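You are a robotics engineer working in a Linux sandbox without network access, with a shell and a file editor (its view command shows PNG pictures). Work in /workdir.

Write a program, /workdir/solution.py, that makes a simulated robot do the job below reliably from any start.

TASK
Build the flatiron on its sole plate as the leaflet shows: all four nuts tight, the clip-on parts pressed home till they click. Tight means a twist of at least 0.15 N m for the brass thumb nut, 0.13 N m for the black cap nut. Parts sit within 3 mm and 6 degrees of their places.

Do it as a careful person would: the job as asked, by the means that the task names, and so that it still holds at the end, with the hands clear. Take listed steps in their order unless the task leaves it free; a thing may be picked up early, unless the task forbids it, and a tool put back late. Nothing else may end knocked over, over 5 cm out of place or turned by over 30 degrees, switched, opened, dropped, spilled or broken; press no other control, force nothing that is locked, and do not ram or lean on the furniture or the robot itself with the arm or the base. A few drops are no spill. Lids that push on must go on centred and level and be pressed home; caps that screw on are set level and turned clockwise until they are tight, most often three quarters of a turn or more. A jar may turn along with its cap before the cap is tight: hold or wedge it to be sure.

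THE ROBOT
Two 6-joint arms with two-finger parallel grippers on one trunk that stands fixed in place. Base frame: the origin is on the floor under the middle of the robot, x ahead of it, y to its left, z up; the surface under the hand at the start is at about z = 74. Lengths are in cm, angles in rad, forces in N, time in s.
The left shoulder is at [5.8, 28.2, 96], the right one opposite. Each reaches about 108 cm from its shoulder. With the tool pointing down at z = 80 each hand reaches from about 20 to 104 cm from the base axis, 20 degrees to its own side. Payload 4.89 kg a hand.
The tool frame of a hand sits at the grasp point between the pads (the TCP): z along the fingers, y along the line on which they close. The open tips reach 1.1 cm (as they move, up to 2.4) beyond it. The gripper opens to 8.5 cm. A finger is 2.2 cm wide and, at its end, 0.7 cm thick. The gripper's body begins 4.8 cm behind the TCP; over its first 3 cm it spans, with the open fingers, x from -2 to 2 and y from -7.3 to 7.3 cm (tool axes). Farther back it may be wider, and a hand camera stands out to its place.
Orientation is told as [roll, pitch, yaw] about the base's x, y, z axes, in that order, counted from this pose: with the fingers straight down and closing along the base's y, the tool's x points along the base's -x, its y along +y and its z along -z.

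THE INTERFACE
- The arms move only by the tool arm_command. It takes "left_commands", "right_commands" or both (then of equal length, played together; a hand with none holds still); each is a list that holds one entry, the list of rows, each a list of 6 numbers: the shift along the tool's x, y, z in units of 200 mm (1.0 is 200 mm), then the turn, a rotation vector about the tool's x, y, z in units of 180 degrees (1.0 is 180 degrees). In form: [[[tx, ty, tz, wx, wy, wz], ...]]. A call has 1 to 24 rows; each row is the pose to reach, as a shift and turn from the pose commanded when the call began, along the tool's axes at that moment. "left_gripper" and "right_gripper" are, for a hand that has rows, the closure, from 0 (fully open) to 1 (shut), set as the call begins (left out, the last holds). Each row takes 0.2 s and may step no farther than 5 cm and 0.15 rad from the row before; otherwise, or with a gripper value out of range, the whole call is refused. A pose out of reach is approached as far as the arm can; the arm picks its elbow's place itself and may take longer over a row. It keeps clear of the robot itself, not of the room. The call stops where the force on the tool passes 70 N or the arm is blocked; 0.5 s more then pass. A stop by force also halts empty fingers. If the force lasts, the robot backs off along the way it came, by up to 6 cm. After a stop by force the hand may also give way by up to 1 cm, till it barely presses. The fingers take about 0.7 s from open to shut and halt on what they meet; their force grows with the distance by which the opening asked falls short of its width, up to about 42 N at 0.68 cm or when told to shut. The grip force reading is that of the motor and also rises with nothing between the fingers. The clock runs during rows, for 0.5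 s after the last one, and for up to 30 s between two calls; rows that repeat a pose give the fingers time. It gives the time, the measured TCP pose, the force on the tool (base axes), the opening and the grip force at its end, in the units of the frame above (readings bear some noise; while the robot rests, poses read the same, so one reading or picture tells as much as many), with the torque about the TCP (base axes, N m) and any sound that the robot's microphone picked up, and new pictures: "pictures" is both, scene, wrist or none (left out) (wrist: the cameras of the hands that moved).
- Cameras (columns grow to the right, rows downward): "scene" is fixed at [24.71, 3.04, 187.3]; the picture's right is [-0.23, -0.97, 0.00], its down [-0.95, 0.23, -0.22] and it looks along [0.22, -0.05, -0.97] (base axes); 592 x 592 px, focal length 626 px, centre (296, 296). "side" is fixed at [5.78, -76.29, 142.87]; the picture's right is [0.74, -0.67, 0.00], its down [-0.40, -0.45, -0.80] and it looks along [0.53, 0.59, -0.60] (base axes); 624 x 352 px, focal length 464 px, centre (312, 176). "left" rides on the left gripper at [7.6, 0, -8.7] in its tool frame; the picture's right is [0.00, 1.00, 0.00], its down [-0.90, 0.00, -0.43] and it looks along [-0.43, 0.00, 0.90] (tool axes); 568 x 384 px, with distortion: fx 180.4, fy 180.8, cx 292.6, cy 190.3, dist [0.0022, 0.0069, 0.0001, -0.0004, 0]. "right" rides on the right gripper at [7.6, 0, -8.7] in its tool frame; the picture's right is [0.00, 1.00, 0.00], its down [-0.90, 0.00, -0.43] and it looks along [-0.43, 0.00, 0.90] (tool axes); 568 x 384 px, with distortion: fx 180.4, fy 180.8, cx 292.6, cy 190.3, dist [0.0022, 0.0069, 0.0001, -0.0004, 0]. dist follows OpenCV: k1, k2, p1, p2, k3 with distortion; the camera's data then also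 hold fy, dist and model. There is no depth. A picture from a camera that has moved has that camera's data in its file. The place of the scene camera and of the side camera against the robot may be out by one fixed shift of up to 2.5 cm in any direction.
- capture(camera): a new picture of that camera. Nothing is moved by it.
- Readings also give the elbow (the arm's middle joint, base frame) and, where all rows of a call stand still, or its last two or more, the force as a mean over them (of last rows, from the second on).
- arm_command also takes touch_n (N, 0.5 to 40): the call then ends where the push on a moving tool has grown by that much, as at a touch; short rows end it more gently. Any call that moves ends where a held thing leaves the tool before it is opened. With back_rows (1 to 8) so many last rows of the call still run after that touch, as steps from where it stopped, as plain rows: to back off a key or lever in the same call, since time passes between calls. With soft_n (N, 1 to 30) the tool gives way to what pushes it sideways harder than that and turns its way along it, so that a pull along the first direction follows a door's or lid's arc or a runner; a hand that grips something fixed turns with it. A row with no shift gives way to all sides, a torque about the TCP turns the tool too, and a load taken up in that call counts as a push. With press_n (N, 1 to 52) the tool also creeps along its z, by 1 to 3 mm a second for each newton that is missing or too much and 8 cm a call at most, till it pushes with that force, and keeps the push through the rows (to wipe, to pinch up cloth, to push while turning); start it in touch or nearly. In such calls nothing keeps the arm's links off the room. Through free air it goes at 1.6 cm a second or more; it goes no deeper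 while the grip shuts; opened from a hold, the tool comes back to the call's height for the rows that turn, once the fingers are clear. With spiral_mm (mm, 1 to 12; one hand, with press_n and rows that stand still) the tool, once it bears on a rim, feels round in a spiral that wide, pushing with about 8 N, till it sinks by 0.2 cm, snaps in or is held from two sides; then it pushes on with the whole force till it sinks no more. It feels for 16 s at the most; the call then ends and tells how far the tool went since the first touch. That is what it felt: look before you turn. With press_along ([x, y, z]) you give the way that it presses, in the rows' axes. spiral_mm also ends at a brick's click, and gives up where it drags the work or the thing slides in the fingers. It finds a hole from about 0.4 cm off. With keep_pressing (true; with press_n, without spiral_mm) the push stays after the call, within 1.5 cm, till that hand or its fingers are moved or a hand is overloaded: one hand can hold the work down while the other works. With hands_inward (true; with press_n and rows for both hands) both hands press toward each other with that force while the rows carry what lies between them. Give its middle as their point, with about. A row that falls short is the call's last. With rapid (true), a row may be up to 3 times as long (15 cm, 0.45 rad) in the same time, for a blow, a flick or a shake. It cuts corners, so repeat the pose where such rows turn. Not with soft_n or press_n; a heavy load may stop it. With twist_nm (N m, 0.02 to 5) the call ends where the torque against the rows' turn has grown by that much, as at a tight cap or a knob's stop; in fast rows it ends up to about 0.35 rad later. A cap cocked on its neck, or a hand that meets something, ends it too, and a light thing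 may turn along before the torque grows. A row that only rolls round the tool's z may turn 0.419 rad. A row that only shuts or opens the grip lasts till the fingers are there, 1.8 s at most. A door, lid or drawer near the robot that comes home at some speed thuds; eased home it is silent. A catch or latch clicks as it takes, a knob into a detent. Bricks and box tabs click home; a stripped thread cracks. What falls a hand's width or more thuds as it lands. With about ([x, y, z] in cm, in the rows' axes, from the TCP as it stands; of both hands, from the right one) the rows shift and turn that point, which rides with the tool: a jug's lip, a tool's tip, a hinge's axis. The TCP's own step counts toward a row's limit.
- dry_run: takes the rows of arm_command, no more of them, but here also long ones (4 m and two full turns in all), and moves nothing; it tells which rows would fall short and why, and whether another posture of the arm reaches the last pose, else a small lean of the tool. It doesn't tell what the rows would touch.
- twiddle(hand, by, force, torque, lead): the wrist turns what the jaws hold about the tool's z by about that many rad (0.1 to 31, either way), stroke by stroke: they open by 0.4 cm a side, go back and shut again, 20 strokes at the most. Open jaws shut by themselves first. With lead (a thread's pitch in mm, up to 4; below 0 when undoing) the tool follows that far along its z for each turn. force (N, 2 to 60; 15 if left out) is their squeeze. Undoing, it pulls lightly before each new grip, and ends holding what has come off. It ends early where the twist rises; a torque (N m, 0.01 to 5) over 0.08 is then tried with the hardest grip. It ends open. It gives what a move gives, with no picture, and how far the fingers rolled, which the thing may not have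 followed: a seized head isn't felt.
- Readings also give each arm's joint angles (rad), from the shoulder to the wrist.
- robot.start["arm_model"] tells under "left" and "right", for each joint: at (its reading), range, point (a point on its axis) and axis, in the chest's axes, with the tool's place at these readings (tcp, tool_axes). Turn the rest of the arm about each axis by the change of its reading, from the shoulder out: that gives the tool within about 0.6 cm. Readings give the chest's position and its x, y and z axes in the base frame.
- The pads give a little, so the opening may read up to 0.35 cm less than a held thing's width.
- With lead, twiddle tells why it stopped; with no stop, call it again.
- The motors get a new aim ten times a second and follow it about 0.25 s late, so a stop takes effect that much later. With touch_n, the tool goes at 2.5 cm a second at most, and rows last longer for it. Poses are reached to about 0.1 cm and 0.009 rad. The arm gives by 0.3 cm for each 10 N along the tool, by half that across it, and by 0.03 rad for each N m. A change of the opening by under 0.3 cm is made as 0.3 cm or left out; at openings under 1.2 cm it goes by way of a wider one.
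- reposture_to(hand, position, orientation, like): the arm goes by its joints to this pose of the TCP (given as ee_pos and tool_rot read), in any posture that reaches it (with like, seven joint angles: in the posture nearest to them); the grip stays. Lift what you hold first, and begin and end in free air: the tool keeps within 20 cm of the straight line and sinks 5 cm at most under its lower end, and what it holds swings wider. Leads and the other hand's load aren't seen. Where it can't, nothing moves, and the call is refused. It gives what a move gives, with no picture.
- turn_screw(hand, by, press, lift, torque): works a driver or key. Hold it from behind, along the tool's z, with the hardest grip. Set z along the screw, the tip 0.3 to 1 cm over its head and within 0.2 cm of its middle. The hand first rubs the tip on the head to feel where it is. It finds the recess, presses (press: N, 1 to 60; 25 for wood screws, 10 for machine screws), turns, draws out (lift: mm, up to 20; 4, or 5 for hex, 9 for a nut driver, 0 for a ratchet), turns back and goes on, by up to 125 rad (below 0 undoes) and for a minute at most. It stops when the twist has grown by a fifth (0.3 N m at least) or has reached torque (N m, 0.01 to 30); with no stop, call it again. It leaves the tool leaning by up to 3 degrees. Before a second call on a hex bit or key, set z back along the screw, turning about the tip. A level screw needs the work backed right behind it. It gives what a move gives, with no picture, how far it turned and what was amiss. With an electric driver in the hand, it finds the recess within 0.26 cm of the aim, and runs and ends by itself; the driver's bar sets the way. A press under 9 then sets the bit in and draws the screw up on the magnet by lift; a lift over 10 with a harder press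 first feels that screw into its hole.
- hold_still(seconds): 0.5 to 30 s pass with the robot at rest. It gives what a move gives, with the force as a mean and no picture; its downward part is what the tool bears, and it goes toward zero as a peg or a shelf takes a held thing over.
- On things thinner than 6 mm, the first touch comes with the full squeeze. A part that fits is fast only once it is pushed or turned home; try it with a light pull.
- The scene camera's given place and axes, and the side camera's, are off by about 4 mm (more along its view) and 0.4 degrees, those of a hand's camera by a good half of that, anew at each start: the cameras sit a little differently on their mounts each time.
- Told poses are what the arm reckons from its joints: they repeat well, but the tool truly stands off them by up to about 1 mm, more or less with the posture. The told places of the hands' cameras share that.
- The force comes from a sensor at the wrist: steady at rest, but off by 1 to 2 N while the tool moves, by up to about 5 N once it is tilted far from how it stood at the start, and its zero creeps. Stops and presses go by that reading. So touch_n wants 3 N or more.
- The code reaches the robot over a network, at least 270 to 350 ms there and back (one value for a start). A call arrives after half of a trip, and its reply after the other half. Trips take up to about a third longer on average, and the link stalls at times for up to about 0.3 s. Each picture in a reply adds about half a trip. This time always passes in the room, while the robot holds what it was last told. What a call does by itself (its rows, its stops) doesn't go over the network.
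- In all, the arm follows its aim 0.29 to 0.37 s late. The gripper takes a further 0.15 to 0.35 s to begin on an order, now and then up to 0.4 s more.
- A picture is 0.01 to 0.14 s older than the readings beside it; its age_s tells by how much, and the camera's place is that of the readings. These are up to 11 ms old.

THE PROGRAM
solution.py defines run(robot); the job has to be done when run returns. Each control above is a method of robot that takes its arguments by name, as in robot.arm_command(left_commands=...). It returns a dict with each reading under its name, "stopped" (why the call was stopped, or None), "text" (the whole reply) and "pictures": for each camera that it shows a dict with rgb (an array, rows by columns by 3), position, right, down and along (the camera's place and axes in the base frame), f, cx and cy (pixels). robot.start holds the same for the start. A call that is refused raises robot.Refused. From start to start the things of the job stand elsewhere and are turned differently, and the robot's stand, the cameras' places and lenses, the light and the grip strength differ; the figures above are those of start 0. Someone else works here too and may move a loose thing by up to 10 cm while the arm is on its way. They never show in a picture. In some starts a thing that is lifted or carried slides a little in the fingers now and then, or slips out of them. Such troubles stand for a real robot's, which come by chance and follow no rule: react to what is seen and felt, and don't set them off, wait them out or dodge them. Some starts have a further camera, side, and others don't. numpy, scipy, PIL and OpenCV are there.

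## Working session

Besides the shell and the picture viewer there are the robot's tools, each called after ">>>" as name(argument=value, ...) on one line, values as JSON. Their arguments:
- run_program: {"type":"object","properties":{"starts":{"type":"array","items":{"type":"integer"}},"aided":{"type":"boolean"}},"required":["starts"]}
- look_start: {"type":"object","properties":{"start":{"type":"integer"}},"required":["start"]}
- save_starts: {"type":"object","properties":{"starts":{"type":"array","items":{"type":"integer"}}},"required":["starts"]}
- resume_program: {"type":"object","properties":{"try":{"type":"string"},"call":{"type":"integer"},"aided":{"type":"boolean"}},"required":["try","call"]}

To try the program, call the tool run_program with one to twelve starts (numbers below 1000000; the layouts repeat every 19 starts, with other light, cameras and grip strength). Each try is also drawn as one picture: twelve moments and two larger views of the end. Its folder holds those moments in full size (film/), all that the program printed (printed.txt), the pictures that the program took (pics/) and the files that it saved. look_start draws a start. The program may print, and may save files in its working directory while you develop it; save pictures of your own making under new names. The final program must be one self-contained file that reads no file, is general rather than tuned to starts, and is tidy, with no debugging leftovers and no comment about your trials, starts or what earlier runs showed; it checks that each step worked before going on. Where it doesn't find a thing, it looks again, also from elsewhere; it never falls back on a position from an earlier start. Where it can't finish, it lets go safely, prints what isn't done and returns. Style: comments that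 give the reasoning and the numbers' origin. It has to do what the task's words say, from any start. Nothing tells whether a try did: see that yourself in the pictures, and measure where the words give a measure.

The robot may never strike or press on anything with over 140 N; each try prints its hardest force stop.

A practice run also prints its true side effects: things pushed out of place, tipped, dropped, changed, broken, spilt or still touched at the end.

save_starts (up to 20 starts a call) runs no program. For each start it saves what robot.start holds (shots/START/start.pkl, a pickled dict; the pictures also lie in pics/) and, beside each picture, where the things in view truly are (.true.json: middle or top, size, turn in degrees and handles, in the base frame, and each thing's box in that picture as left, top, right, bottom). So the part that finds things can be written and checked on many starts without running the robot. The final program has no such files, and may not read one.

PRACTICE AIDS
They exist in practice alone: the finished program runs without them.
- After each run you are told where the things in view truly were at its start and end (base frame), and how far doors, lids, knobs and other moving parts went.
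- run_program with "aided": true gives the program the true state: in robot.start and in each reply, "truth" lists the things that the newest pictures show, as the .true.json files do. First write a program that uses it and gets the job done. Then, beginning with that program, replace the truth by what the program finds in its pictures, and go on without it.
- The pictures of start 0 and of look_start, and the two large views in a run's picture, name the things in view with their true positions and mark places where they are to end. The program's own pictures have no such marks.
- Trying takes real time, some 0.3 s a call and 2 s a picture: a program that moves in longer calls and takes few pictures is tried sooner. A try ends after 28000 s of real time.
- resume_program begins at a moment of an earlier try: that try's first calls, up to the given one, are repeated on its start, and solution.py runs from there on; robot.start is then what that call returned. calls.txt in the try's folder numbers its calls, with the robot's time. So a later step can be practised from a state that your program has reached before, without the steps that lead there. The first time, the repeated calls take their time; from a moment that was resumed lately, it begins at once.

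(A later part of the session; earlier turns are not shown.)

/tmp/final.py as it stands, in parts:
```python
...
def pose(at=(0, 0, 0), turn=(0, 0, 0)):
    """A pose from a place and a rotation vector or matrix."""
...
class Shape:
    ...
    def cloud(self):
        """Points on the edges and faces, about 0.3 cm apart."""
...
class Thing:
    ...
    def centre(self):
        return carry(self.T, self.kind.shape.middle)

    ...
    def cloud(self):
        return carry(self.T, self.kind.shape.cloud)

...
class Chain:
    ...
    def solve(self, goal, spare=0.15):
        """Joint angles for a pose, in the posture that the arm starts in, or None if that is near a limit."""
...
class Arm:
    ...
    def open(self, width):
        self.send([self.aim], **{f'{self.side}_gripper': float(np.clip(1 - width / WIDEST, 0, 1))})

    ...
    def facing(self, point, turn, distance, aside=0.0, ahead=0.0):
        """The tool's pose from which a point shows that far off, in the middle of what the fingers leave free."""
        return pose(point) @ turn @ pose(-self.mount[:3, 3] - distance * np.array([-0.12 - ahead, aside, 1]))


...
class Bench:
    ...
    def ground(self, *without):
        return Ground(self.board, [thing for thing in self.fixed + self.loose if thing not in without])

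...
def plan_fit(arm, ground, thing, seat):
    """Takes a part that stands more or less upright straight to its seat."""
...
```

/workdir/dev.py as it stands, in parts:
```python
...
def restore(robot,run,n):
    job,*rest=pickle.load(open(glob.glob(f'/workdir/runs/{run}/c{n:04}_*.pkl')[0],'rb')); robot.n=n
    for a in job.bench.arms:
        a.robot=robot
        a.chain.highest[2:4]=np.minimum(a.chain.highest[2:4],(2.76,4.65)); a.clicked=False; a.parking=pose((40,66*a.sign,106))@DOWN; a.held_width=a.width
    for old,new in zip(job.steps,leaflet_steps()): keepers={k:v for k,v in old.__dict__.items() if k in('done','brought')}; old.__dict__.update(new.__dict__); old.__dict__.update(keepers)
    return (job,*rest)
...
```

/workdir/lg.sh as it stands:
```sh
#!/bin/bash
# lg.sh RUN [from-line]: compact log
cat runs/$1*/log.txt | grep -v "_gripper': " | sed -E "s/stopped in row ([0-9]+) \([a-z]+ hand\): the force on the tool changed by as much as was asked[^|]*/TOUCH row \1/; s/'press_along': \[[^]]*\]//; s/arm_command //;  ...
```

>>> run_program(starts=[116,117,118,132])

```text
start 116: the program ran to its end; ended at 947 s after 385 calls; force stops 0; side effects: none; picture: runs/020_start116/film.png
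truly, at the start (base frame, cm): heating element middle [40.0, 16.3, 76.0], turned -90.0 degrees; insulating plate middle [50.5, 16.3, 76.0], turned -90.0 degrees; pressure plate middle [37.2, 7.0, 75.9], turned -54.0 degrees; steel cover middle [60.8, -42.9, 76.6], turned -90.0 degrees; handle deck middle [48.8, -42.4, 76.1], turned -90.0 degrees; brass thumb nut middle [32.6, -24.1, 75.0], turned 97.0 degrees; brass thumb nut middle [57.4, 7.3, 75.4], turned 31.0 degrees; thermal fuse middle [40.5, -10.5, 76.1], turned -90.0 degrees; terminal block middle [50.9, -26.9, 75.4], turned 169.0 degrees; thermostat middle [60.9, -14.4, 75.8], turned -158.0 degrees; black cap nut middle [37.5, -4.4, 75.7], turned 40.0 degrees; black cap nut middle [60.6, -1.8, 75.7], turned -179.0 degrees; heat dial middle [58.1, 16.9, 75.5], turned -113.0 degrees; iron handle middle [39.5, -36.1, 76.3], turned 98.0 degrees; heel rest middle [63.4, -30.1, 75.6], turned -93.0 degrees; cord guard middle [31.9, -39.9, 74.7], turned 42.0 degrees
truly, at the end (base frame, cm): heating element middle [52.5, -12.6, 75.8], turned -91.0 degrees; insulating plate middle [52.5, -12.6, 76.2], turned -91.0 degrees; pressure plate middle [52.5, -12.6, 77.0], turned -90.0 degrees; steel cover middle [60.8, -42.9, 76.6], turned -90.0 degrees; handle deck middle [48.8, -42.4, 76.1], turned -90.0 degrees; brass thumb nut middle [32.6, -24.1, 75.0], turned 97.0 degrees; brass thumb nut middle [52.4, -17.1, 77.5], turned -28.0 degrees; thermal fuse middle [40.5, -10.5, 76.1], turned -90.0 degrees; terminal block middle [50.9, -26.9, 75.4], turned -23.0 degrees; thermostat middle [60.9, -14.4, 75.8], turned -158.0 degrees; black cap nut middle [37.5, -4.4, 75.7], turned 40.0 degrees; black cap nut middle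 [60.6, -1.8, 75.7], turned -179.0 degrees; heat dial middle [58.1, 16.9, 75.5], turned -113.0 degrees; iron handle middle [39.5, -36.1, 76.3], turned 98.0 degrees; heel rest middle [63.4, -30.1, 75.6], turned -88.0 degrees; cord guard middle [31.9, -39.9, 74.7], turned 42.0 degrees
the brass nut is out of reach; starting over with the brass nut
the brass nut is out of reach; starting over with the brass nut
the brass nut is out of reach; starting over with the brass nut
the brass nut is out of reach; starting over with the brass nut
the brass nut is out of reach; starting over with the brass nut
the brass nut is out of reach; starting over with the brass nut
not fitted: brass nut, terminal block, fuse, thermostat, cover, deck, cap nut, cap nut, dial, handle, lamp, heel rest, cord guard

start 117: the program ran to its end; ended at 642 s after 290 calls; force stops 0; side effects: di element broken; picture: runs/020_start117/film.png
truly, at the start (base frame, cm): heating element middle [60.0, 16.3, 76.0], turned -90.0 degrees; insulating plate middle [70.5, 16.3, 76.0], turned -90.0 degrees; pressure plate middle [83.1, 21.5, 76.4], turned -143.0 degrees; steel cover middle [85.2, -42.9, 76.6], turned -70.0 degrees; handle deck middle [68.8, -42.4, 76.1], turned -90.0 degrees; brass thumb nut middle [54.8, -13.8, 75.4], turned 24.0 degrees; brass thumb nut middle [56.6, -5.6, 75.4], turned 178.0 degrees; thermal fuse middle [60.5, -10.5, 76.1], turned -90.0 degrees; terminal block middle [62.4, -47.8, 75.4], turned 23.0 degrees; thermostat middle [67.6, 4.5, 75.8], turned -64.0 degrees; black cap nut middle [75.8, 3.1, 75.7], turned 128.0 degrees; black cap nut middle [68.0, -28.8, 75.7], turned -178.0 degrees; heat dial middle [88.4, -4.3, 75.4], turned 156.0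 degrees; iron handle middle [54.0, -43.6, 76.3], turned -82.0 degrees; heel rest middle [72.5, -0.1, 75.6], turned 91.0 degrees; cord guard middle [62.6, -21.5, 75.6], turned -179.0 degrees
truly, at the end (base frame, cm): heating element middle [-770.3, -110.1, -5999.2], turned 49.0 degrees; insulating plate middle [70.5, 16.3, 76.0], turned -90.0 degrees; pressure plate middle [83.1, 21.5, 76.4], turned -143.0 degrees; steel cover middle [85.2, -42.9, 76.6], turned -70.0 degrees; handle deck middle [68.8, -42.4, 76.1], turned -90.0 degrees; brass thumb nut middle [54.8, -13.8, 75.4], turned 24.0 degrees; brass thumb nut middle [56.6, -5.6, 75.4], turned 178.0 degrees; thermal fuse middle [60.5, -10.5, 76.1], turned -90.0 degrees; terminal block middle [62.4, -47.8, 75.4], turned 36.0 degrees; thermostat middle [67.6, 4.5, 75.8], turned -64.0 degrees; black cap nut middle [75.8, 3.1, 75.7], turned 128.0 degrees; black cap nut middle [68.0, -28.8, 75.7], turned -178.0 degrees; heat dial middle [88.4, -4.3, 75.4], turned 155.0 degrees; iron handle middle [54.0, -43.6, 76.3], turned -82.0 degrees; heel rest middle [72.5, -0.1, 75.6], turned 93.0 degrees; cord guard middle [62.6, -21.5, 75.6], turned -179.0 degrees
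the iron is out of reach; lining up again
the iron is out of reach; lining up again
the iron is out of reach; starting over with the heating element
the fingers missed the heating element; starting over with the heating element
the iron is out of reach; lining up again
the right arm was stopped: stopped in row 3 (left hand): the held thing left the tool; the commanded pose is now the measured one; starting over with the heating element
the heating element slipped out of the fingers; starting over with the heating element
the heating element is not to be seen; starting over with the heating element
the heating element is not to be seen; starting over with the heating element
not fitted: heating element, insulating plate, pressure plate, brass nut, brass nut, terminal block, fuse, thermostat, cover, deck, cap nut, cap nut, dial, handle, lamp, heel rest, cord guard

start 118: the program ran to its end; ended at 1363 s after 612 calls; force stops 0; side effects: none; picture: runs/020_start118/film.png
truly, at the start (base frame, cm): heating element middle [55.0, 16.3, 76.0], turned -90.0 degrees; insulating plate middle [65.5, 16.3, 76.0], turned -90.0 degrees; pressure plate middle [79.4, 12.3, 76.4], turned 143.0 degrees; steel cover middle [80.6, -46.9, 76.6], turned -160.0 degrees; handle deck middle [63.8, -42.4, 76.1], turned -90.0 degrees; brass thumb nut middle [51.6, -5.1, 75.4], turned -5.0 degrees; brass thumb nut middle [49.4, -31.4, 75.4], turned -96.0 degrees; thermal fuse middle [55.5, -10.5, 76.1], turned -90.0 degrees; terminal block middle [50.2, -39.6, 75.4], turned -120.0 degrees; thermostat middle [78.9, -21.0, 75.8], turned 39.0 degrees; black cap nut middle [82.3, 2.0, 75.7], turned -26.0 degrees; black cap nut middle [50.5, -19.3, 75.7], turned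 125.0 degrees; heat dial middle [71.4, -28.2, 75.5], turned -98.0 degrees; iron handle middle [60.7, -37.1, 77.3], turned -94.0 degrees; heel rest middle [78.1, -34.0, 75.6], turned -78.0 degrees; cord guard middle [55.4, -5.8, 75.6], turned -96.0 degrees
truly, at the end (base frame, cm): heating element middle [67.4, -12.7, 75.8], turned -90.0 degrees; insulating plate middle [67.5, -12.7, 76.2], turned -90.0 degrees; pressure plate middle [67.5, -12.7, 77.0], turned -90.0 degrees; steel cover middle [80.6, -46.9, 76.6], turned -160.0 degrees; handle deck middle [63.8, -42.4, 76.1], turned -90.0 degrees; brass thumb nut middle [56.7, 7.4, 75.4], turned 22.0 degrees; brass thumb nut middle [49.4, -31.4, 75.4], turned -96.0 degrees; thermal fuse middle [55.5, -10.5, 76.1], turned -90.0 degrees; terminal block middle [50.2, -39.6, 75.4], turned -123.0 degrees; thermostat middle [78.9, -21.0, 75.8], turned 39.0 degrees; black cap nut middle [82.3, 2.0, 75.7], turned -26.0 degrees; black cap nut middle [50.5, -19.3, 75.7], turned 125.0 degrees; heat dial middle [71.4, -28.2, 75.5], turned -98.0 degrees; iron handle middle [60.7, -37.1, 77.3], turned -94.0 degrees; heel rest middle [78.1, -34.0, 75.6], turned -81.0 degrees; cord guard middle [55.4, -5.8, 75.6], turned -96.0 degrees
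the iron is out of reach; lining up again
the iron is out of reach; lining up again
the iron is out of reach; starting over with the brass nut
the iron is out of reach; lining up again
the iron is out of reach; lining up again
the iron is out of reach; starting over with the brass nut
the iron is out of reach; lining up again
the iron is out of reach; lining up again
the iron is out of reach; starting over with the brass nut
the iron is out of reach; lining up again
the iron is out of reach; lining up again
the iron is out of reach; starting over with the brass nut
the brass nut slipped out of the fingers; starting over with the brass nut
the iron is out of reach; lining up again
the iron is out of reach; lining up again
the iron is out of reach; starting over with the brass nut
not fitted: brass nut, brass nut, terminal block, fuse, thermostat, cover, deck, cap nut, cap nut, dial, handle, lamp, heel rest, cord guard

start 132: the program ran to its end; ended at 1379 s after 504 calls; force stops 0; side effects: none; picture: runs/020_start132/film.png
truly, at the start (base frame, cm): heating element middle [50.0, 21.3, 76.0], turned -90.0 degrees; insulating plate middle [60.5, 21.3, 76.0], turned -90.0 degrees; pressure plate middle [75.3, 10.1, 75.5], turned -113.0 degrees; steel cover middle [76.3, -42.2, 76.6], turned 44.0 degrees; handle deck middle [58.8, -37.4, 76.1], turned -90.0 degrees; brass thumb nut middle [55.2, 10.7, 75.4], turned -132.0 degrees; brass thumb nut middle [77.6, -16.6, 75.4], turned 48.0 degrees; thermal fuse middle [50.5, -5.5, 76.1], turned -90.0 degrees; terminal block middle [52.8, -12.1, 75.4], turned 4.0 degrees; thermostat middle [43.6, -23.3, 75.1], turned 68.0 degrees; black cap nut middle [54.3, -2.3, 75.7], turned 177.0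 degrees; black cap nut middle [41.2, -15.6, 74.8], turned 57.0 degrees; heat dial middle [77.8, -26.9, 75.5], turned 113.0 degrees; iron handle middle [49.5, -36.7, 78.5], turned -90.0 degrees; heel rest middle [70.1, -23.5, 75.6], turned -59.0 degrees; cord guard middle [44.9, -28.4, 75.6], turned -110.0 degrees
truly, at the end (base frame, cm): heating element middle [62.5, -7.6, 75.8], turned -90.0 degrees; insulating plate middle [62.5, -7.6, 76.2], turned -90.0 degrees; pressure plate middle [62.5, -7.5, 77.0], turned -90.0 degrees; steel cover middle [76.2, -42.1, 76.6], turned 44.0 degrees; handle deck middle [58.7, -37.3, 76.1], turned -90.0 degrees; brass thumb nut middle [62.4, -3.1, 77.5], turned -166.0 degrees; brass thumb nut middle [62.5, -11.9, 77.5], turned 45.0 degrees; thermal fuse middle [50.4, -5.4, 76.1], turned -90.0 degrees; terminal block middle [52.7, -12.0, 75.4], turned -31.0 degrees; thermostat middle [43.5, -23.3, 75.1], turned 67.0 degrees; black cap nut middle [54.2, -2.2, 75.7], turned 177.0 degrees; black cap nut middle [41.2, -15.6, 74.8], turned 57.0 degrees; heat dial middle [77.7, -26.8, 75.5], turned 113.0 degrees; iron handle middle [49.4, -36.7, 78.5], turned -90.0 degrees; heel rest middle [70.0, -23.4, 75.6], turned -63.0 degrees; cord guard middle [44.8, -28.3, 75.6], turned -110.0 degrees
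the fingers met something beside the terminal block; starting over with the terminal block
the fingers met something beside the terminal block; starting over with the terminal block
the fingers met something beside the terminal block; starting over with the terminal block
the fingers met something beside the terminal block; starting over with the terminal block
the fingers met something beside the terminal block; starting over with the terminal block
the fingers met something beside the terminal block; starting over with the terminal block
not fitted: terminal block, fuse, thermostat, cover, deck, cap nut, cap nut, dial, handle, lamp, heel rest, cord guard
```

```bash
cd /workdir; W=220 ./lg.sh 020_start117 | head -90
```

```text
[30 51s] survey 0.448 [ 71.106 -13.732] [('heating element', 0.75), ('insulating plate', 0.99), ('pressure plate', 0.72), ('deck', 0.99), ('cover', 0.58), ('handle', 0.56)]
[47 91s] calibrated right deck [ 0.14  -0.202  0.163] [ 0.     0.003 -0.003] [1.076 1.014 1.105 1.129 0.991 1.076 1.016 1.068]
[66 124s] calibrated left insulating plate [-0.169  0.105 -0.251] [ 0.004  0.01  -0.004] [0.953 1.07  0.894 1.029 1.099 0.971 1.116 1.018]
[66 124s] survey 0.536 [ 70.954 -13.38 ] [('heating element', 0.94), ('insulating plate', 1.01), ('pressure plate', 0.72), ('deck', 1.01), ('cover', 0.59), ('handle', 0.59), ('brass nut', 1.0), ('brass nut', 0.92), ('ter
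[73 158s] inspect heating element 0.896 was 0.937 moved 0.103 [59.922 16.323 76.045] tilt 0.000
[76 164s] hover heating element 0.864 [ 0.017 -0.021 -0.   ]
  [77 167s] {'touch_n': 5.0} -> [59.96, 18.7, 77.33] w=7.45 F=[-0.6, 0.5, -0.6] M=[-0.07, -0.09, 0.02] 
[80 172s] held heating element 0.564 0.619 shift [-0.028  0.012  0.053] turn [ 0.007 -0.008  0.001]
[82 176s] TROUBLE in hand the iron is out of reach
[94 200s] held heating element 0.751 0.785 shift [-0.005 -0.002 -0.023] turn [0.001 0.005 0.   ]
[96 206s] TROUBLE in hand the iron is out of reach
[108 230s] held heating element 0.755 0.758 shift [ 0.    -0.002  0.   ] turn [0.    0.002 0.001]
[110 236s] TROUBLE the iron is out of reach
  [124 268s] {'touch_n': 5.0} -> [59.42, 4.05, 76.91] w=5.99 F=[-0.5, 0.9, -0.2] M=[-0.12, -0.06, 0.03] 
[154 321s] survey 0.522 [ 70.935 -13.448] [('heating element', 0.81), ('insulating plate', 0.96), ('pressure plate', 0.62), ('deck', 1.06), ('handle', 0.61), ('cover', 0.5), ('brass nut', 1.02), ('brass nut', 1.01), ('te
[161 350s] inspect heating element 0.720 was 0.812 moved 0.026 [61.111  2.394 75.131] tilt 0.000
[164 356s] hover heating element 0.731 [ 0.039 -0.02  -0.   ]
  [165 359s] {'touch_n': 5.0} -> [59.41, 4.05, 76.96] w=7.45 F=[-0.2, 0.8, 0.0] M=[-0.13, -0.02, 0.03] 
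[166 361s] TROUBLE the fingers missed the heating element
[173 373s] resync [-0.18 -0.15  0.  ] 0.005
[189 402s] resync [ 0.144 -0.05  -0.01 ] 0.006
[195 411s] survey 0.514 [ 70.955 -13.39 ] [('heating element', 0.74), ('insulating plate', 1.05), ('pressure plate', 0.66), ('cover', 0.62), ('deck', 1.07), ('handle', 0.55), ('brass nut', 0.9), ('brass nut', 0.78), ('te
[202 445s] inspect heating element 0.640 was 0.741 moved 0.067 [60.701  1.787 75.141] tilt 0.000
[205 451s] hover heating element 0.724 [ 0.006 -0.005 -0.   ]
  [206 454s] {'touch_n': 5.0} -> [58.95, 3.52, 76.93] w=7.45 F=[-0.4, 1.3, -0.2] M=[-0.18, -0.06, 0.03] 
[209 460s] held heating element 0.750 0.825 shift [-0.029  0.005  0.053] turn [-0.004 -0.001 -0.004]
[211 464s] TROUBLE in hand the iron is out of reach
  [220 482s] {} -> [48.54, -26.09, 113.94] w=8.51 F=[-0.3, 0.4, -0.5] M=[-0.06, -0.07, -0.02] heard: thud | stopped in row 3 (left hand): the held thing left the tool; the commanded pose is now the measured one
[220 482s] TROUBLE the right arm was stopped: stopped in row 3 (left hand): the held thing left the tool; the commanded pose is now the measured one
  [221 484s] {} -> [48.48, -26.07, 114.0] w=8.51 F=[-0.1, 0.3, -0.5] M=[-0.04, -0.03, -0.02] heard: crash
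[225 491s] TROUBLE the heating element slipped out of the fingers
[254 541s] survey 0.530 [ 70.94  -13.381] [('insulating plate', 1.02), ('pressure plate', 0.75), ('deck', 0.98), ('cover', 0.57), ('handle', 0.59), ('brass nut', 0.94), ('brass nut', 0.92), ('terminal block', 0.8), ('fus
[254 541s] TROUBLE the heating element is not to be seen
[285 614s] survey 0.538 [ 70.943 -13.432] [('insulating plate', 0.95), ('pressure plate', 0.63), ('deck', 1.04), ('handle', 0.65), ('cover', 0.5), ('brass nut', 0.98), ('brass nut', 0.97), ('terminal block', 0.79), ('fus
[285 614s] TROUBLE the heating element is not to be seen
```

```bash
cd /workdir; W=200 ./lg.sh 020_start132 | cut -c1-210 | head -110
```

```text
[32 55s] survey 0.413 [60.92  -8.558] [('heating element', 0.88), ('insulating plate', 1.01), ('pressure plate', 0.69), ('deck', 0.97), ('handle', 0.7), ('cover', 0.45)]
[49 93s] calibrated right deck [0.193 0.067 0.182] [ 0.001  0.003 -0.001] [1.074 1.036 1.104 1.078 1.046 1.075 1.026 1.119]
[68 127s] calibrated left insulating plate [ 0.041  0.056 -0.159] [ 0.003 -0.003 -0.002] [1.006 1.033 1.059 1.054 1.005 0.962 1.061 0.969]
[68 127s] survey 0.524 [60.971 -8.524] [('heating element', 0.88), ('insulating plate', 1.01), ('pressure plate', 0.69), ('deck', 0.91), ('handle', 0.66), ('cover', 0.41), ('brass nut', 0.93), ('brass
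[75 156s] inspect heating element 0.884 was 0.879 moved 0.019 [49.996 21.316 75.971] tilt 0.000
[78 162s] hover heating element 0.844 [ 0.004 -0.01  -0.   ]
  [79 165s] {'touch_n': 5.0} -> [49.98, 23.74, 77.31] w=7.42 F=[-0.5, 0.0, 0.5] M=[-0.03, -0.1, 0.03] 
[82 171s] held heating element 0.475 0.583 shift [-0.054  0.014  0.002] turn [ 0.002  0.005 -0.003]
[86 179s] parent sole plate 0.837 [62.519 -7.743 75.602] [ 0.099 -0.069  0.003] -1.569
[88 183s] held heating element 0.533 0.576 shift [ 0.01   0.022 -0.005] turn [-0.004 -0.006 -0.004]
  [92 191s] {'touch_n': 5.0} -> [62.54, -5.36, 79.59] w=6.01 F=[-0.1, 0.8, -0.6] M=[-0.03, -0.02, 0.0] TOUCH row 16
[92 191s] lowered [-0.003  0.002  2.494]
  [93 210s] {'press_n': 12, , 'spiral_mm': 3} -> [62.39, -5.21, 77.53] w=6.01 F=[-0.1, 4.0, 5.8] M=[0.08, 0.02, 0.0] the left tool went since the first touch: [-0.2, 0.15, 0.0]
[95 213s] held heating element 0.528 0.647 shift [ 0.084 -0.021  0.044] turn [ 0.002 -0.023  0.004]
[95 213s] spiralled [-0.152  0.081  0.322] [1.3 2.  1.3]
[102 226s] resync [-0.131 -0.072  0.044] 0.003
[102 226s] PLACED heating element 0.546 [-0.146 -0.179 -0.054] 0.013 [ 0.013 -0.002  0.011]
[108 236s] inspect insulating plate 1.012 was 1.014 moved 0.135 [60.408 21.411 75.997] tilt 0.000
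[111 241s] hover insulating plate 0.997 [-0.025 -0.003  0.   ]
  [112 244s] {'touch_n': 5.0} -> [60.41, 23.81, 77.29] w=7.42 F=[0.0, -0.1, -0.1] M=[0.0, 0.02, 0.01] 
[115 250s] held insulating plate 0.803 0.886 shift [-0.012  0.017  0.015] turn [-0.003 -0.001 -0.   ]
[119 258s] parent sole plate 0.842 [62.397 -7.663 75.616] [-0.122  0.08   0.014] -1.557
[121 261s] held insulating plate 0.575 0.610 shift [-0.008  0.01  -0.002] turn [-0.001 -0.005 -0.   ]
  [125 271s] {'touch_n': 5.0} -> [62.39, -5.25, 77.83] w=6.01 F=[-0.3, -0.3, 0.1] M=[0.04, -0.03, 0.02] TOUCH row 24
[125 271s] lowered [0.014 0.027 0.254]
[132 284s] PLACED insulating plate 0.486 [-0.039  0.027 -0.084] 0.016 [ 0.016 -0.     0.003]
[139 296s] inspect pressure plate 0.560 was 0.693 moved 0.118 [75.233 10.252 75.486] tilt 0.000
[142 302s] resync [ 0.131 -0.072 -0.02 ] 0.005
[142 302s] hover pressure plate 0.652 [ 0.001 -0.007 -0.   ]
  [143 305s] {'touch_n': 5.0} -> [76.13, 12.47, 76.92] w=7.42 F=[0.1, 0.0, 0.5] M=[0.01, 0.01, 0.0] 
[146 310s] held pressure plate 0.551 0.605 shift [-0.056  0.007  0.012] turn [-0.017  0.012 -0.002]
[150 318s] resync [-0.041  0.103  0.132] 0.005
[150 318s] parent sole plate 0.831 [62.406 -7.662 75.615] [ 0.01   0.    -0.001] -1.558
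[152 321s] held pressure plate 0.516 0.525 shift [-0.031 -0.01   0.1  ] turn [0.013 0.03  0.001]
  [156 330s] {'touch_n': 5.0} -> [62.38, -5.35, 80.42] w=6.01 F=[-0.8, 0.7, -2.5] M=[0.01, -0.08, -0.01] TOUCH row 18
[156 330s] lowered [0.014 0.076 1.841]
  [157 349s] {'press_n': 12, , 'spiral_mm': 3} -> [62.41, -5.1, 78.39] w=6.01 F=[-8.6, -9.8, 7.1] M=[0.02, 0.0, 0.14] the left tool went since the first touch: [0.07, 0.28, -0.03]
[159 352s] held pressure plate 0.261 0.379 shift [-0.005  0.012 -0.009] turn [0.002 0.031 0.002]
[159 352s] spiralled [-0.036  0.307 -0.097] [-2.4 -5.8  0.6]
[162 358s] resync [ 0.08  0.24 -0.04] 0.013
[166 364s] PLACED pressure plate 0.373 [-0.202 -0.059 -0.123] 0.038 [ 0.038 -0.004 -0.023]
[169 372s] resync [-0.023 -0.152 -0.208] 0.006
[173 378s] inspect brass nut 1.009 was 0.929 moved 0.120 [ 77.481 -16.537  75.477] tilt 0.000
[176 385s] hover brass nut 1.122 [-0.005  0.008  0.   ]
  [177 388s] {'touch_n': 5.0} -> [77.46, -16.6, 77.67] w=3.6 F=[0.1, 0.2, 0.1] M=[-0.02, 0.01, 0.02] 
[180 393s] held brass nut 1.171 1.273 shift [-0.006  0.018 -0.007] turn [ 0.002  0.009 -0.   ]
[184 401s] parent sole plate 0.870 [62.35  -7.557 75.649] [-0.056  0.105  0.034] -1.565
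[186 405s] held brass nut 1.261 1.269 shift [ 0.008  0.004 -0.01 ] turn [ 0.002 -0.009 -0.   ]
  [190 415s] {'touch_n': 5.0} -> [62.39, -12.03, 80.17] w=2.05 F=[-0.8, 0.1, 0.7] M=[-0.02, -0.1, 0.01] TOUCH row 24
[190 415s] lowered [ 0.04  -0.009  0.405]
  [195 464s] twiddle {'by': 12.0, 'lead': 0.8, 'torque': 0.22499999999999998} -> [62.38, -11.96, 80.11] w=3.14 F=[0.0, -0.2, -0.3] M=[0.04, -0.01, 0.01] fingers rolled: 12.008 | strokes: 5
  [200 516s] twiddle {'by': 12.0, 'lead': 0.8, 'torque': 0.22499999999999998} -> [62.42, -11.96, 80.14] w=3.23 F=[-0.4, 0.2, -0.5] M=[-0.02, -0.05, -0.01] fingers rolled: 12.008 | strokes: 5
  [205 568s] twiddle {'by': 12.0, 'lead': 0.8, 'torque': 0.22499999999999998} -> [62.27, -11.99, 80.13] w=3.23 F=[0.7, -0.1, -0.4] M=[0.01, 0.1, 0.0] fingers rolled: 12.008 | strokes: 5
  [210 594s] twiddle {'by': 12.0, 'lead': 0.8, 'torque': 0.22499999999999998} -> [62.28, -11.92, 80.12] w=3.23 F=[-0.1, 0.4, -0.8] M=[-0.07, -0.04, 0.01] fingers rolled: 1.745 | strokes: 3 | stopped: 
  [214 613s] twiddle {'by': 12.0, 'lead': 0.8, 'torque': 0.22499999999999998} -> [62.35, -12.0, 80.2] w=3.14 F=[0.0, 0.3, -1.2] M=[-0.03, 0.0, 0.01] fingers rolled: 0.0 | strokes: 2 | stopped: the twi
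[221 625s] PLACED brass nut 0.775 [-0.068  0.01  -0.039] 0.011 [ 0.009 -0.005 -0.009]
[224 632s] resync [ 0.182  0.045 -0.053] 0.008
[228 638s] inspect brass nut 0.939 was 0.892 moved 0.132 [55.087 10.834 75.468] tilt 0.000
[231 645s] hover brass nut 0.989 [ 0.017 -0.015 -0.   ]
  [232 648s] {'touch_n': 5.0} -> [55.08, 10.8, 77.7] w=3.56 F=[-0.7, -0.6, 0.4] M=[0.09, -0.09, 0.01] 
[235 653s] held brass nut 0.981 1.034 shift [-0.011  0.011  0.038] turn [ 0.002 -0.006  0.   ]
[239 662s] parent sole plate 0.770 [62.363 -7.571 75.647] [ 0.013 -0.014 -0.002] -1.576
[241 666s] held brass nut 1.006 1.033 shift [-0.019  0.004  0.04 ] turn [ 0.001 -0.005  0.   ]
  [245 675s] {'touch_n': 5.0} -> [62.32, -3.19, 80.96] w=2.21 F=[-0.2, -0.1, -0.6] M=[0.02, -0.02, 0.01] TOUCH row 21
[245 675s] lowered [-0.02  -0.006  1.054]
  [246 682s] {'press_n': 12, , 'spiral_mm': 3} -> [62.07, -3.1, 80.21] w=2.05 F=[0.3, -0.6, 0.8] M=[0.04, -0.04, 0.01] the left tool went since the first touch: [-0.25, 0.05, -0.03] | stopped in row 1
[246 682s] spiralled [-0.236  0.075  0.305] [ 0.3 -0.6  0.8]
  [251 730s] twiddle {'by': 12.0, 'lead': 0.8, 'torque': 0.22499999999999998} -> [62.36, -3.11, 80.16] w=3.14 F=[-0.6, -0.3, 0.0] M=[0.04, -0.09, 0.01] fingers rolled: 12.008 | strokes: 5
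  [256 782s] twiddle {'by': 12.0, 'lead': 0.8, 'torque': 0.22499999999999998} -> [62.29, -3.15, 80.02] w=3.2 F=[-0.6, -0.2, 0.5] M=[0.02, -0.11, 0.0] fingers rolled: 12.008 | strokes: 5
  [261 833s] twiddle {'by': 12.0, 'lead': 0.8, 'torque': 0.22499999999999998} -> [62.34, -3.11, 80.0] w=3.23 F=[-0.1, -0.3, -0.1] M=[0.06, -0.01, 0.01] fingers rolled: 12.008 | strokes: 5
  [266 858s] twiddle {'by': 12.0, 'lead': 0.8, 'torque': 0.22499999999999998} -> [62.33, -3.12, 80.14] w=3.23 F=[-0.4, -0.8, 0.4] M=[0.09, -0.06, 0.01] fingers rolled: 1.396 | strokes: 3 | stopped: th
  [270 877s] twiddle {'by': 12.0, 'lead': 0.8, 'torque': 0.22499999999999998} -> [62.16, -3.08, 80.18] w=3.14 F=[-0.2, -0.7, 0.1] M=[0.09, -0.04, 0.0] fingers rolled: 0.017 | strokes: 2 | stopped: the
[277 889s] PLACED brass nut 0.689 [-0.034  0.067 -0.053] 0.020 [ 0.001 -0.02  -0.213]
[280 896s] resync [0.139 0.003 0.151] 0.007
[284 903s] inspect terminal block 0.902 was 0.768 moved 0.147 [ 52.671 -12.032  75.423] tilt 90.000
[288 912s] hover terminal block 0.784 [-0.003  0.007 -0.   ]
  [289 914s] {'touch_n': 5.0} -> [54.3, -13.48, 77.92] w=4.52 F=[-0.6, -1.2, -0.7] M=[0.12, 0.03, -0.11] TOUCH row 8
[289 914s] TROUBLE the fingers met something beside the terminal block
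[298 930s] resync [-0.07  0.13  0.12] 0.006
[305 943s] resync [ 0.033 -0.037  0.161] 0.005
[320 968s] survey 0.565 [60.838 -8.404] [('deck', 0.9), ('handle', 0.7), ('cover', 0.44), ('terminal block', 0.85), ('fuse', 0.73), ('thermostat', 0.71), ('cap nut', 0.96), ('cap nut', 0.6), ('dial', 
[326 993s] inspect terminal block 0.864 was 0.855 moved 0.081 [ 52.669 -12.04   75.443] tilt 90.000
[330 1001s] hover terminal block 0.734 [ 0.038  0.013 -0.   ]
  [331 1004s] {'touch_n': 5.0} -> [54.17, -13.36, 77.82] w=4.52 F=[-0.6, -0.3, 0.7] M=[-0.07, -0.08, -0.01] TOUCH row 9
[331 1004s] TROUBLE the fingers met something beside the terminal block
[340 1020s] resync [0.04 0.17 0.02] 0.003
[344 1027s] resync [ 0.01 -0.16 -0.01] 0.003
[362 1058s] survey 0.505 [60.833 -8.422] [('deck', 0.93), ('cover', 0.41), ('handle', 0.6), ('terminal block', 0.74), ('fuse', 0.77), ('thermostat', 0.64), ('cap nut', 1.0), ('cap nut', 0.66), ('dial'
[368 1086s] inspect terminal block 0.881 was 0.735 moved 0.160 [ 52.669 -12.014  75.424] tilt 90.000
[372 1094s] hover terminal block 0.758 [ 0.025 -0.    -0.   ]
  [373 1097s] {'touch_n': 5.0} -> [54.03, -13.35, 77.68] w=4.52 F=[0.1, -0.6, -0.1] M=[0.02, 0.03, -0.01] TOUCH row 9
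[373 1097s] TROUBLE the fingers met something beside the terminal block
[382 1114s] resync [0.02 0.25 0.09] 0.008
[389 1127s] resync [ 0.093  0.085 -0.09 ] 0.003
[404 1152s] survey 0.543 [60.847 -8.411] [('deck', 0.94), ('handle', 0.62), ('cover', 0.44), ('terminal block', 0.78), ('fuse', 0.69), ('thermostat', 0.61), ('cap nut', 0.77), ('cap nut', 0.61), ('dia
[410 1176s] inspect terminal block 0.853 was 0.778 moved 0.131 [ 52.666 -12.033  75.456] tilt 90.000
[414 1184s] hover terminal block 0.738 [ 0.016  0.029 -0.   ]
  [415 1187s] {'touch_n': 5.0} -> [54.1, -13.26, 77.78] w=4.52 F=[-0.3, -1.2, 1.7] M=[-0.04, -0.12, -0.01] TOUCH row 9
[415 1187s] TROUBLE the fingers met something beside the terminal block
[428 1210s] resync [0.11 0.09 0.07] 0.003
[431 1216s] resync [0.154 0.07  0.09 ] 0.003
[446 1241s] survey 0.545 [60.835 -8.394] [('deck', 0.98), ('handle', 0.64), ('cover', 0.45), ('terminal block', 0.82), ('fuse', 0.7), ('thermostat', 0.62), ('cap nut', 0.75), ('cap nut', 0.62), ('dial
[452 1266s] inspect terminal block 0.893 was 0.821 moved 0.148 [ 52.667 -12.03   75.461] tilt 90.000
[456 1275s] hover terminal block 0.766 [ 0.011  0.004 -0.   ]
  [457 1278s] {'touch_n': 5.0} -> [54.04, -13.27, 77.65] w=4.52 F=[-1.3, -1.1, 1.4] M=[-0.01, -0.19, -0.1] TOUCH row 9
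[457 1278s] TROUBLE the fingers met something beside the terminal block
[473 1306s] resync [0.191 0.021 0.01 ] 0.002
[486 1328s] resync [0.05  0.088 0.17 ] 0.001
[488 1331s] survey 0.530 [60.849 -8.413] [('deck', 1.03), ('cover', 0.43), ('handle', 0.59), ('terminal block', 0.75), ('fuse', 0.81), ('thermostat', 0.69), ('cap nut', 1.04), ('cap nut', 0.68), ('dia
[490 1351s] resync [-0.063 -0.049 -0.155] 0.001
```

```bash
cd /workdir; ls -l --time-style=full-iso runs/020_start132/ | awk '{print $7,$9}' | sort | sed -n '2,4p;$p'; ls runs/020_start11[678]/c*; cat > t30.py <<'E'
from dev import *
class R: n=0
j,=restore(R(),'020_start117',66); b=j.bench
for a in b.arms: print(a.side,a.chain.lowest,a.chain.highest,a.chain.home)
def raw(ch,T):
    lo,hi=ch.lowest.copy(),ch.highest.copy(); ch.lowest[:]=-9; ch.highest[:]=9; q=ch.solve(T); ch.lowest[:]=lo; ch.highest[:]=hi; return q
arm=b.left; th=[t for t in b.loose if t.kind is HEATER][0]
plan=plan_fit(arm,b.ground(th),th,b.iron); print(plan.place.joints, plan.place.tool)
turn=pose(turn=plan.place.tool[:3,:3]); thing=b.built[0]
d=max(13, 1.12 * np.ptp(thing.cloud @ turn[:3, 0])); top = np.r_[thing.centre[:2], thing.cloud[:, 2].max() - 1]
for s in (.5,-.5): T=arm.facing(top,turn,d,s); print(T[:3,3],raw(arm.chain,T))
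E
python t30.py; W=200 ./lg.sh 020_start116 | grep -v twiddle | cut -c1-200 | head -60
```

```text
00:00:00.000000000 calls.txt
00:00:00.000000000 film.png
01:48:49.879292726 solution.py
02:49:42.519807289 film
runs/020_start116/c0068_surveyed.pkl
runs/020_start116/c0091_lined.pkl
runs/020_start116/c0099_placed.pkl
runs/020_start116/c0121_lined.pkl
runs/020_start116/c0129_placed.pkl
runs/020_start116/c0152_lined.pkl
runs/020_start116/c0160_placed.pkl
runs/020_start116/c0182_lined.pkl
runs/020_start116/c0212_placed.pkl
runs/020_start116/c0246_surveyed.pkl
runs/020_start116/c0279_surveyed.pkl
runs/020_start116/c0312_surveyed.pkl
runs/020_start116/c0345_surveyed.pkl
runs/020_start116/c0378_surveyed.pkl
runs/020_start116/calls.txt
runs/020_start117/c0066_surveyed.pkl
runs/020_start117/c0154_surveyed.pkl
runs/020_start117/c0195_surveyed.pkl
runs/020_start117/c0254_surveyed.pkl
runs/020_start117/c0285_surveyed.pkl
runs/020_start117/calls.txt
runs/020_start118/c0068_surveyed.pkl
runs/020_start118/c0091_lined.pkl
runs/020_start118/c0101_placed.pkl
runs/020_start118/c0122_lined.pkl
runs/020_start118/c0130_placed.pkl
runs/020_start118/c0151_lined.pkl
runs/020_start118/c0159_placed.pkl
runs/020_start118/c0246_surveyed.pkl
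runs/020_start118/c0332_surveyed.pkl
runs/020_start118/c0420_surveyed.pkl
runs/020_start118/c0508_surveyed.pkl
runs/020_start118/c0550_surveyed.pkl
runs/020_start118/calls.txt
left [-2.967 -1.658  0.035 -1.152 -2.967 -3.054] [2.967 1.955 2.76  4.65  2.967 3.054] [0.214 0.226 1.603 1.828 1.571 0.213]
right [-2.967 -1.658  0.035 -1.152 -2.967 -3.054] [2.967 1.955 2.76  4.65  2.967 3.054] [0.05  0.066 1.697 1.763 1.571 0.049]
[ 0.506  1.067  0.904  1.97   1.571 -1.063] [[ -0.002   1.      0.     72.398]
 [  1.      0.002   0.    -10.128]
 [  0.      0.     -1.     77.083]
 [  0.      0.      0.      1.   ]]
[ 61.316 -18.752  88.113] [ 0.668  0.897  0.938  1.834  1.571 -0.901]
[ 83.716 -18.709  88.114] None
[32 54s] survey 0.353 [ 50.995 -13.259] [('heating element', 0.85), ('insulating plate', 0.98), ('cover', 0.65), ('deck', 0.99), ('pressure plate', 0.5), ('handle', 0.55)]
[49 93s] calibrated right deck [-0.094 -0.165 -0.187] [ 0.002 -0.001  0.002] [1.054 1.015 1.09  1.098 1.071 1.064 1.118 1.103]
[68 126s] calibrated left insulating plate [0.027 0.152 0.256] [ 0.    -0.001 -0.001] [0.936 1.045 0.974 1.04  1.019 0.931 1.042 0.799]
[68 126s] survey 0.523 [ 50.899 -13.375] [('heating element', 0.84), ('insulating plate', 0.98), ('pressure plate', 0.63), ('cover', 0.66), ('deck', 1.0), ('handle', 0.66), ('brass nut', 0.77), ('term
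[75 157s] inspect heating element 0.890 was 0.844 moved 0.086 [39.968 16.292 75.985] tilt 0.000
[78 162s] hover heating element 0.787 [-0.009  0.038  0.   ]
  [79 165s] {'touch_n': 5.0} -> [40.03, 18.68, 77.29] w=7.45 F=[-0.7, 0.0, 0.3] M=[-0.02, -0.09, 0.01] 
[82 171s] held heating element 0.499 0.612 shift [-0.014 -0.014  0.073] turn [0.004 0.002 0.003]
[86 179s] parent sole plate 0.760 [ 52.489 -12.712  75.621] [ 0.141 -0.19   0.022] -1.569
[88 182s] held heating element 0.621 0.667 shift [-0.003 -0.017 -0.027] turn [0.003 0.003 0.001]
  [92 192s] {'touch_n': 5.0} -> [52.48, -10.32, 77.53] w=5.99 F=[-0.6, 0.1, 0.8] M=[0.03, -0.01, 0.02] TOUCH row 24
[92 192s] lowered [-0.041 -0.016  0.325]
[99 205s] PLACED heating element 0.466 [-0.065 -0.029 -0.093] 0.015 [ 0.015  0.001 -0.002]
[103 213s] resync [-0.178  0.039 -0.03 ] 0.007
[105 216s] inspect insulating plate 0.951 was 0.983 moved 0.033 [50.45  16.292 76.002] tilt 0.000
[108 221s] hover insulating plate 0.783 [0.029 0.043 0.   ]
  [109 224s] {'touch_n': 5.0} -> [50.5, 18.68, 77.29] w=7.45 F=[-0.1, -0.7, -0.1] M=[0.08, -0.02, 0.0] 
[112 229s] held insulating plate 0.539 0.824 shift [ 0.043 -0.015  0.033] turn [0.003 0.    0.001]
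[116 237s] parent sole plate 0.766 [ 52.493 -12.659  75.648] [0.004 0.054 0.027] -1.569
[118 241s] held insulating plate 0.720 0.760 shift [-0.032 -0.012  0.004] turn [-0.008  0.002  0.   ]
  [122 251s] {'touch_n': 5.0} -> [52.49, -10.24, 77.81] w=5.99 F=[-0.1, -0.4, -0.9] M=[0.03, -0.01, 0.01] TOUCH row 24
[122 251s] lowered [-0.028  0.027  0.212]
[127 259s] resync [ 0.107 -0.106  0.09 ] 0.009
[129 262s] PLACED insulating plate 0.474 [-0.064 -0.049 -0.134] 0.010 [ 0.01  -0.003 -0.001]
[136 273s] resync [-0.115  0.034 -0.159] 0.005
[136 273s] inspect pressure plate 0.626 was 0.633 moved 0.027 [37.16   6.995 75.859] tilt 9.142
[139 279s] hover pressure plate 0.588 [ 0.     0.016 -0.   ]
  [140 282s] {'touch_n': 5.0} -> [34.38, 10.49, 77.41] w=7.45 F=[-0.5, -0.6, 0.2] M=[0.08, -0.08, 0.01] 
[143 287s] held pressure plate 0.517 0.592 shift [-0.061 -0.009  0.08 ] turn [-0.006 -0.004  0.002]
[147 296s] parent sole plate 0.733 [ 52.504 -12.664  75.612] [ 0.011 -0.005 -0.035] -1.570
[149 299s] held pressure plate 0.528 0.565 shift [ 0.009  0.003 -0.024] turn [0.008 0.001 0.003]
  [153 309s] {'touch_n': 5.0} -> [52.45, -8.06, 78.38] w=5.99 F=[-0.7, -0.9, -1.5] M=[0.18, -0.13, 0.02] 
[153 309s] lowered [-0.052  0.034 -0.121]
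[160 321s] PLACED pressure plate 0.354 [-0.092 -0.077 -0.096] 0.008 [ 0.008  0.    -0.001]
[166 330s] inspect brass nut 0.807 was 0.768 moved 0.033 [57.386  7.298 75.443] tilt 0.000
[169 336s] hover brass nut 0.817 [-0.05  0.02 -0.  ]
  [170 339s] {'touch_n': 5.0} -> [57.45, 7.3, 77.65] w=3.56 F=[-0.8, -0.5, -0.1] M=[0.07, -0.12, 0.02] 
[173 344s] held brass nut 1.046 1.108 shift [-0.018 -0.01   0.047] turn [-0.002 -0.01  -0.   ]
[177 352s] parent sole plate 0.652 [ 52.466 -12.721  75.61 ] [-0.038 -0.056 -0.003] -1.571
[179 356s] held brass nut 0.988 1.009 shift [-0.017  0.006  0.037] turn [ 0.001 -0.006  0.   ]
  [183 366s] {'touch_n': 5.0} -> [52.47, -17.12, 80.2] w=2.05 F=[-0.2, 0.0, 0.9] M=[0.0, -0.05, 0.01] TOUCH row 24
[183 366s] lowered [-0.033  0.003  0.348]
[212 572s] PLACED brass nut 0.609 [ 0.064 -0.026 -0.035] 0.023 [-0.019  0.013  0.195]
[215 579s] resync [-0.132 -0.069 -0.086] 0.007
[215 579s] TROUBLE the brass nut is out of reach
[216 581s] resync [-0.21  0.   -0.01] 0.003
[233 611s] resync [ 0.024  0.034 -0.199] 0.003
[246 632s] survey 0.519 [ 50.927 -13.355] [('cover', 0.68), ('deck', 1.05), ('handle', 0.69), ('brass nut', 0.62), ('terminal block', 0.9), ('fuse', 0.79), ('thermostat', 0.69), ('cap nut', 0.6), ('di
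[248 652s] TROUBLE the brass nut is out of reach
[279 704s] survey 0.490 [ 50.894 -13.43 ] [('cover', 0.62), ('deck', 1.0), ('handle', 0.61), ('brass nut', 0.7), ('terminal block', 0.65), ('fuse', 0.8), ('thermostat', 0.72), ('cap nut', 0.62), ('cap
[281 723s] TROUBLE the brass nut is out of reach
[310 771s] resync [-0.081 -0.105  0.07 ] 0.005
[312 774s] survey 0.538 [ 50.91  -13.399] [('cover', 0.66), ('deck', 1.01), ('handle', 0.69), ('terminal block', 0.82), ('fuse', 0.79), ('thermostat', 0.71), ('cap nut', 0.61), ('cap nut', 0.61), ('di
[314 795s] TROUBLE the brass nut is out of reach
[345 847s] survey 0.527 [ 50.936 -13.421] [('cover', 0.67), ('deck', 1.01), ('handle', 0.67), ('brass nut', 0.65), ('terminal block', 0.91), ('fuse', 0.79), ('thermostat', 0.7), ('cap nut', 0.61), ('d
[347 867s] TROUBLE the brass nut is out of reach
[356 882s] resync [-0.02  0.13 -0.08] 0.004
[372 910s] resync [ 0.011 -0.149 -0.04 ] 0.005
[376 916s] resync [ 0.163  0.088 -0.09 ] 0.008
[378 919s] survey 0.521 [ 50.898 -13.417] [('cover', 0.65), ('deck', 0.99), ('handle', 0.64), ('brass nut', 0.68), ('terminal block', 0.65), ('fuse', 0.8), ('thermostat', 0.7), ('cap nut', 0.62), ('ca
```

```bash
cd /workdir; for r in 020_start116 020_start117 020_start118 020_start132 016_start20 018_start20; do echo $r; python - $r <<'E'
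import sys,glob,os,re,time
r=sys.argv[1]; t={}
for l in open(f'runs/{r}/log.txt'):
    m=re.search(r'\[(\d+) (\d+)s\]',l)
    if m: t[int(m[1])]=int(m[2])
fs=sorted(glob.glob(f'runs/{r}/k0*.pkl')); 
for f in fs[::max(1,len(fs)//7)]+fs[-1:]:
    n=int(os.path.basename(f)[1:5]); print('  ',n,t.get(n),time.strftime('%H:%M:%S',time.gmtime(os.path.getmtime(f))),end=';')
print()
E
done; ps aux --sort=-%cpu | head -5
```

```text
020_start116
   14 None 01:49:27;   75 157 01:52:57;   99 205 01:54:14;   118 241 01:55:08;   147 296 01:56:33;   173 344 01:58:00;   246 632 02:10:36;   327 None 02:14:39;   378 919 02:17:17;
020_start117
   14 None 01:49:26;   66 124 01:52:05;   76 164 01:53:16;   94 200 01:54:24;   121 None 01:56:17;   161 350 01:58:35;   195 411 02:00:26;   209 460 02:01:32;   267 None 02:04:44;   285 614 02:05:46;
020_start118
   14 None 01:49:27;   94 215 01:54:49;   141 307 01:57:17;   200 428 02:01:02;   288 627 02:07:16;   374 822 02:12:56;   462 1020 02:19:23;   564 1260 02:27:19;   605 None 02:31:19;
020_start132
   14 None 01:49:27;   86 179 01:53:34;   121 261 01:56:59;   166 364 02:01:55;   231 645 02:15:53;   320 968 02:34:20;   404 1152 02:40:59;   488 1331 02:47:43;   498 1366 02:48:28;
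016_start20
   8 None 21:28:36;   72 142 21:32:08;   101 195 21:34:22;   130 249 21:36:31;   160 310 21:38:32;   211 553 21:52:32;   263 792 22:03:11;   294 856 22:05:11;
018_start20
   259 785 23:01:17;   310 894 23:06:48;   367 1010 23:12:38;   414 1108 23:17:43;   464 1216 23:24:14;   526 1475 23:41:06;   602 1771 00:00:59;   659 1888 00:06:43;   669 1909 00:07:39;
USER       PID %CPU %MEM    VSZ   RSS TTY      STAT START   TIME COMMAND
root      6484  0.3  0.0      0     0 ?        I    01:27   0:17 [kdamond.0]
root         1  0.2  0.3  66108 13660 ?        S<Ll Dec30   2:08 /process_api --firecracker-init --addr 0.0.0.0:2024 --max-ws-buffer-size 32768 --block-local-connections --log-vsock-port 5002 --control-vsock-port 5001 --listen-vsock-port 2024 --tcp-readiness-only --auth-required
root      6916  0.1  0.0      0     0 ?        I    02:49   0:00 [kworker/1:0-events]
```

```bash
cd /workdir; W=230 ./lg.sh 020_start118 | grep -v "resync" | grep -n -B8 -A6 "slipped" | cut -c1-250; grep -n "_gripper'" runs/020_start117/log.txt | cut -c1-200 | sed -n 1,14p
```

```text
75-[462 1020s] held brass nut 0.020 0.890 shift [-0.013 -0.002 -0.158] turn [ 0.001 -0.008  0.   ]
76-[464 1025s] TROUBLE the iron is out of reach
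77-  [478 1056s] {'touch_n': 5.0} -> [56.88, 7.22, 77.59] w=2.04 F=[0.0, 0.1, 0.6] M=[0.01, 0.08, -0.02] 
78-[508 1110s] survey 0.586 [ 65.958 -13.501] [('deck', 0.65), ('handle', 0.47), ('cover', 0.34), ('brass nut', 0.81), ('brass nut', 0.76), ('terminal block', 0.64), ('fuse', 0.76), ('thermostat', 0.76), ('cap nut', 0.72), ('cap nut'
79-[515 1145s] inspect brass nut 0.917 was 0.814 moved 0.058 [56.88   7.243 75.476] tilt 0.000
80-[518 1150s] hover brass nut 0.980 [-0.023 -0.015 -0.   ]
81-  [519 1153s] {'touch_n': 5.0} -> [56.88, 7.19, 77.7] w=3.44 F=[0.2, -0.1, -0.1] M=[0.04, 0.04, -0.02] 
82-  [521 1157s] {} -> [56.85, 7.22, 81.71] w=0.89 F=[0.6, -0.5, -0.2] M=[0.07, 0.11, -0.03] stopped in row 7 (left hand): the held thing left the tool; the commanded pose is now the measured one
83:[521 1157s] TROUBLE the brass nut slipped out of the fingers
84-[550 1212s] survey 0.540 [ 65.952 -13.527] [('deck', 0.68), ('cover', 0.38), ('handle', 0.42), ('brass nut', 0.83), ('brass nut', 0.73), ('terminal block', 0.66), ('fuse', 0.79), ('thermostat', 0.7), ('cap nut', 0.7), ('dial', 1.0
85-[557 1246s] inspect brass nut 0.936 was 0.829 moved 0.050 [56.935  7.151 75.492] tilt 0.000
86-[560 1252s] hover brass nut 0.983 [-0.008  0.007 -0.   ]
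87-  [561 1255s] {'touch_n': 5.0} -> [56.95, 7.12, 77.72] w=3.55 F=[-0.3, -0.4, -0.2] M=[0.05, -0.01, -0.01] 
88-[564 1260s] held brass nut 1.109 1.125 shift [-0.018  0.     0.02 ] turn [ 0.    -0.002  0.   ]
89-[566 1265s] TROUBLE in hand the iron is out of reach
1:      [2 2s] arm_command {'left_gripper': 0.0} -> [59.28, 16.75, 103.19] w=8.51 F=[-0.2, -0.1, -0.4] M=[0.01, -0.02, 0.0] 
2:      [5 7s] arm_command {'right_gripper': 0.0} -> [56.56, -26.07, 106.68] w=8.51 F=[-0.1, 0.1, 0.0] M=[-0.02, -0.01, 0.0] 
8:      [74 161s] arm_command {'left_gripper': 0.12941176470588234} -> [65.6, 26.8, 83.28] w=7.45 F=[-0.7, 0.9, 0.0] M=[-0.12, -0.13, 0.0] 
11:      [78 168s] arm_command {'left_gripper': 0.43529411764705883} -> [59.95, 18.7, 77.34] w=5.99 F=[-0.6, 0.4, 0.1] M=[-0.06, -0.15, -0.01] 
19:      [125 269s] arm_command {'left_gripper': 0.12941176470588234} -> [59.42, 4.05, 76.91] w=7.48 F=[-0.4, 0.8, -0.2] M=[-0.12, -0.07, 0.02] 
22:      [162 352s] arm_command {'left_gripper': 0.12941176470588234} -> [57.69, 13.75, 82.27] w=7.48 F=[-0.2, 1.1, 0.0] M=[-0.18, -0.05, 0.03] 
25:      [166 361s] arm_command {'left_gripper': 0.43529411764705883} -> [59.47, 4.11, 77.37] w=4.84 F=[0.1, 1.9, 1.9] M=[-0.19, -0.09, 0.0] stopped in row 1 (left hand): the held thing left the tool;
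27:      [168 364s] arm_command {'left_gripper': 0.3600000000000001} -> [59.42, 4.09, 77.32] w=5.43 F=[-0.4, 1.2, 0.3] M=[-0.19, -0.08, 0.01] 
32:      [203 448s] arm_command {'left_gripper': 0.12941176470588234} -> [57.32, 13.23, 82.27] w=7.45 F=[-0.5, 0.7, -0.4] M=[-0.11, -0.1, 0.01] 
35:      [207 456s] arm_command {'left_gripper': 0.43529411764705883} -> [58.94, 3.52, 76.97] w=5.99 F=[-1.2, 0.9, 3.9] M=[0.03, 0.15, 0.07] 
41:      [222 485s] arm_command {'right_gripper': 0.0} -> [48.49, -26.07, 113.99] w=8.51 F=[-0.4, 0.4, -0.5] M=[-0.04, -0.06, -0.02] 
43:      [227 493s] arm_command {'left_gripper': 0.3600000000000001} -> [48.05, 26.08, 114.07] w=5.43 F=[-0.8, 0.6, -0.7] M=[-0.1, -0.12, 0.03] 
46:      [257 565s] arm_command {'right_gripper': 0.0} -> [65.92, -47.41, 93.88] w=8.51 F=[0.1, 0.3, 0.0] M=[-0.04, 0.0, -0.02] 
49:      [288 638s] arm_command {'right_gripper': 0.0} -> [62.97, -50.38, 93.94] w=8.51 F=[-0.5, 0.1, -0.6] M=[0.0, -0.08, 0.0] 
```

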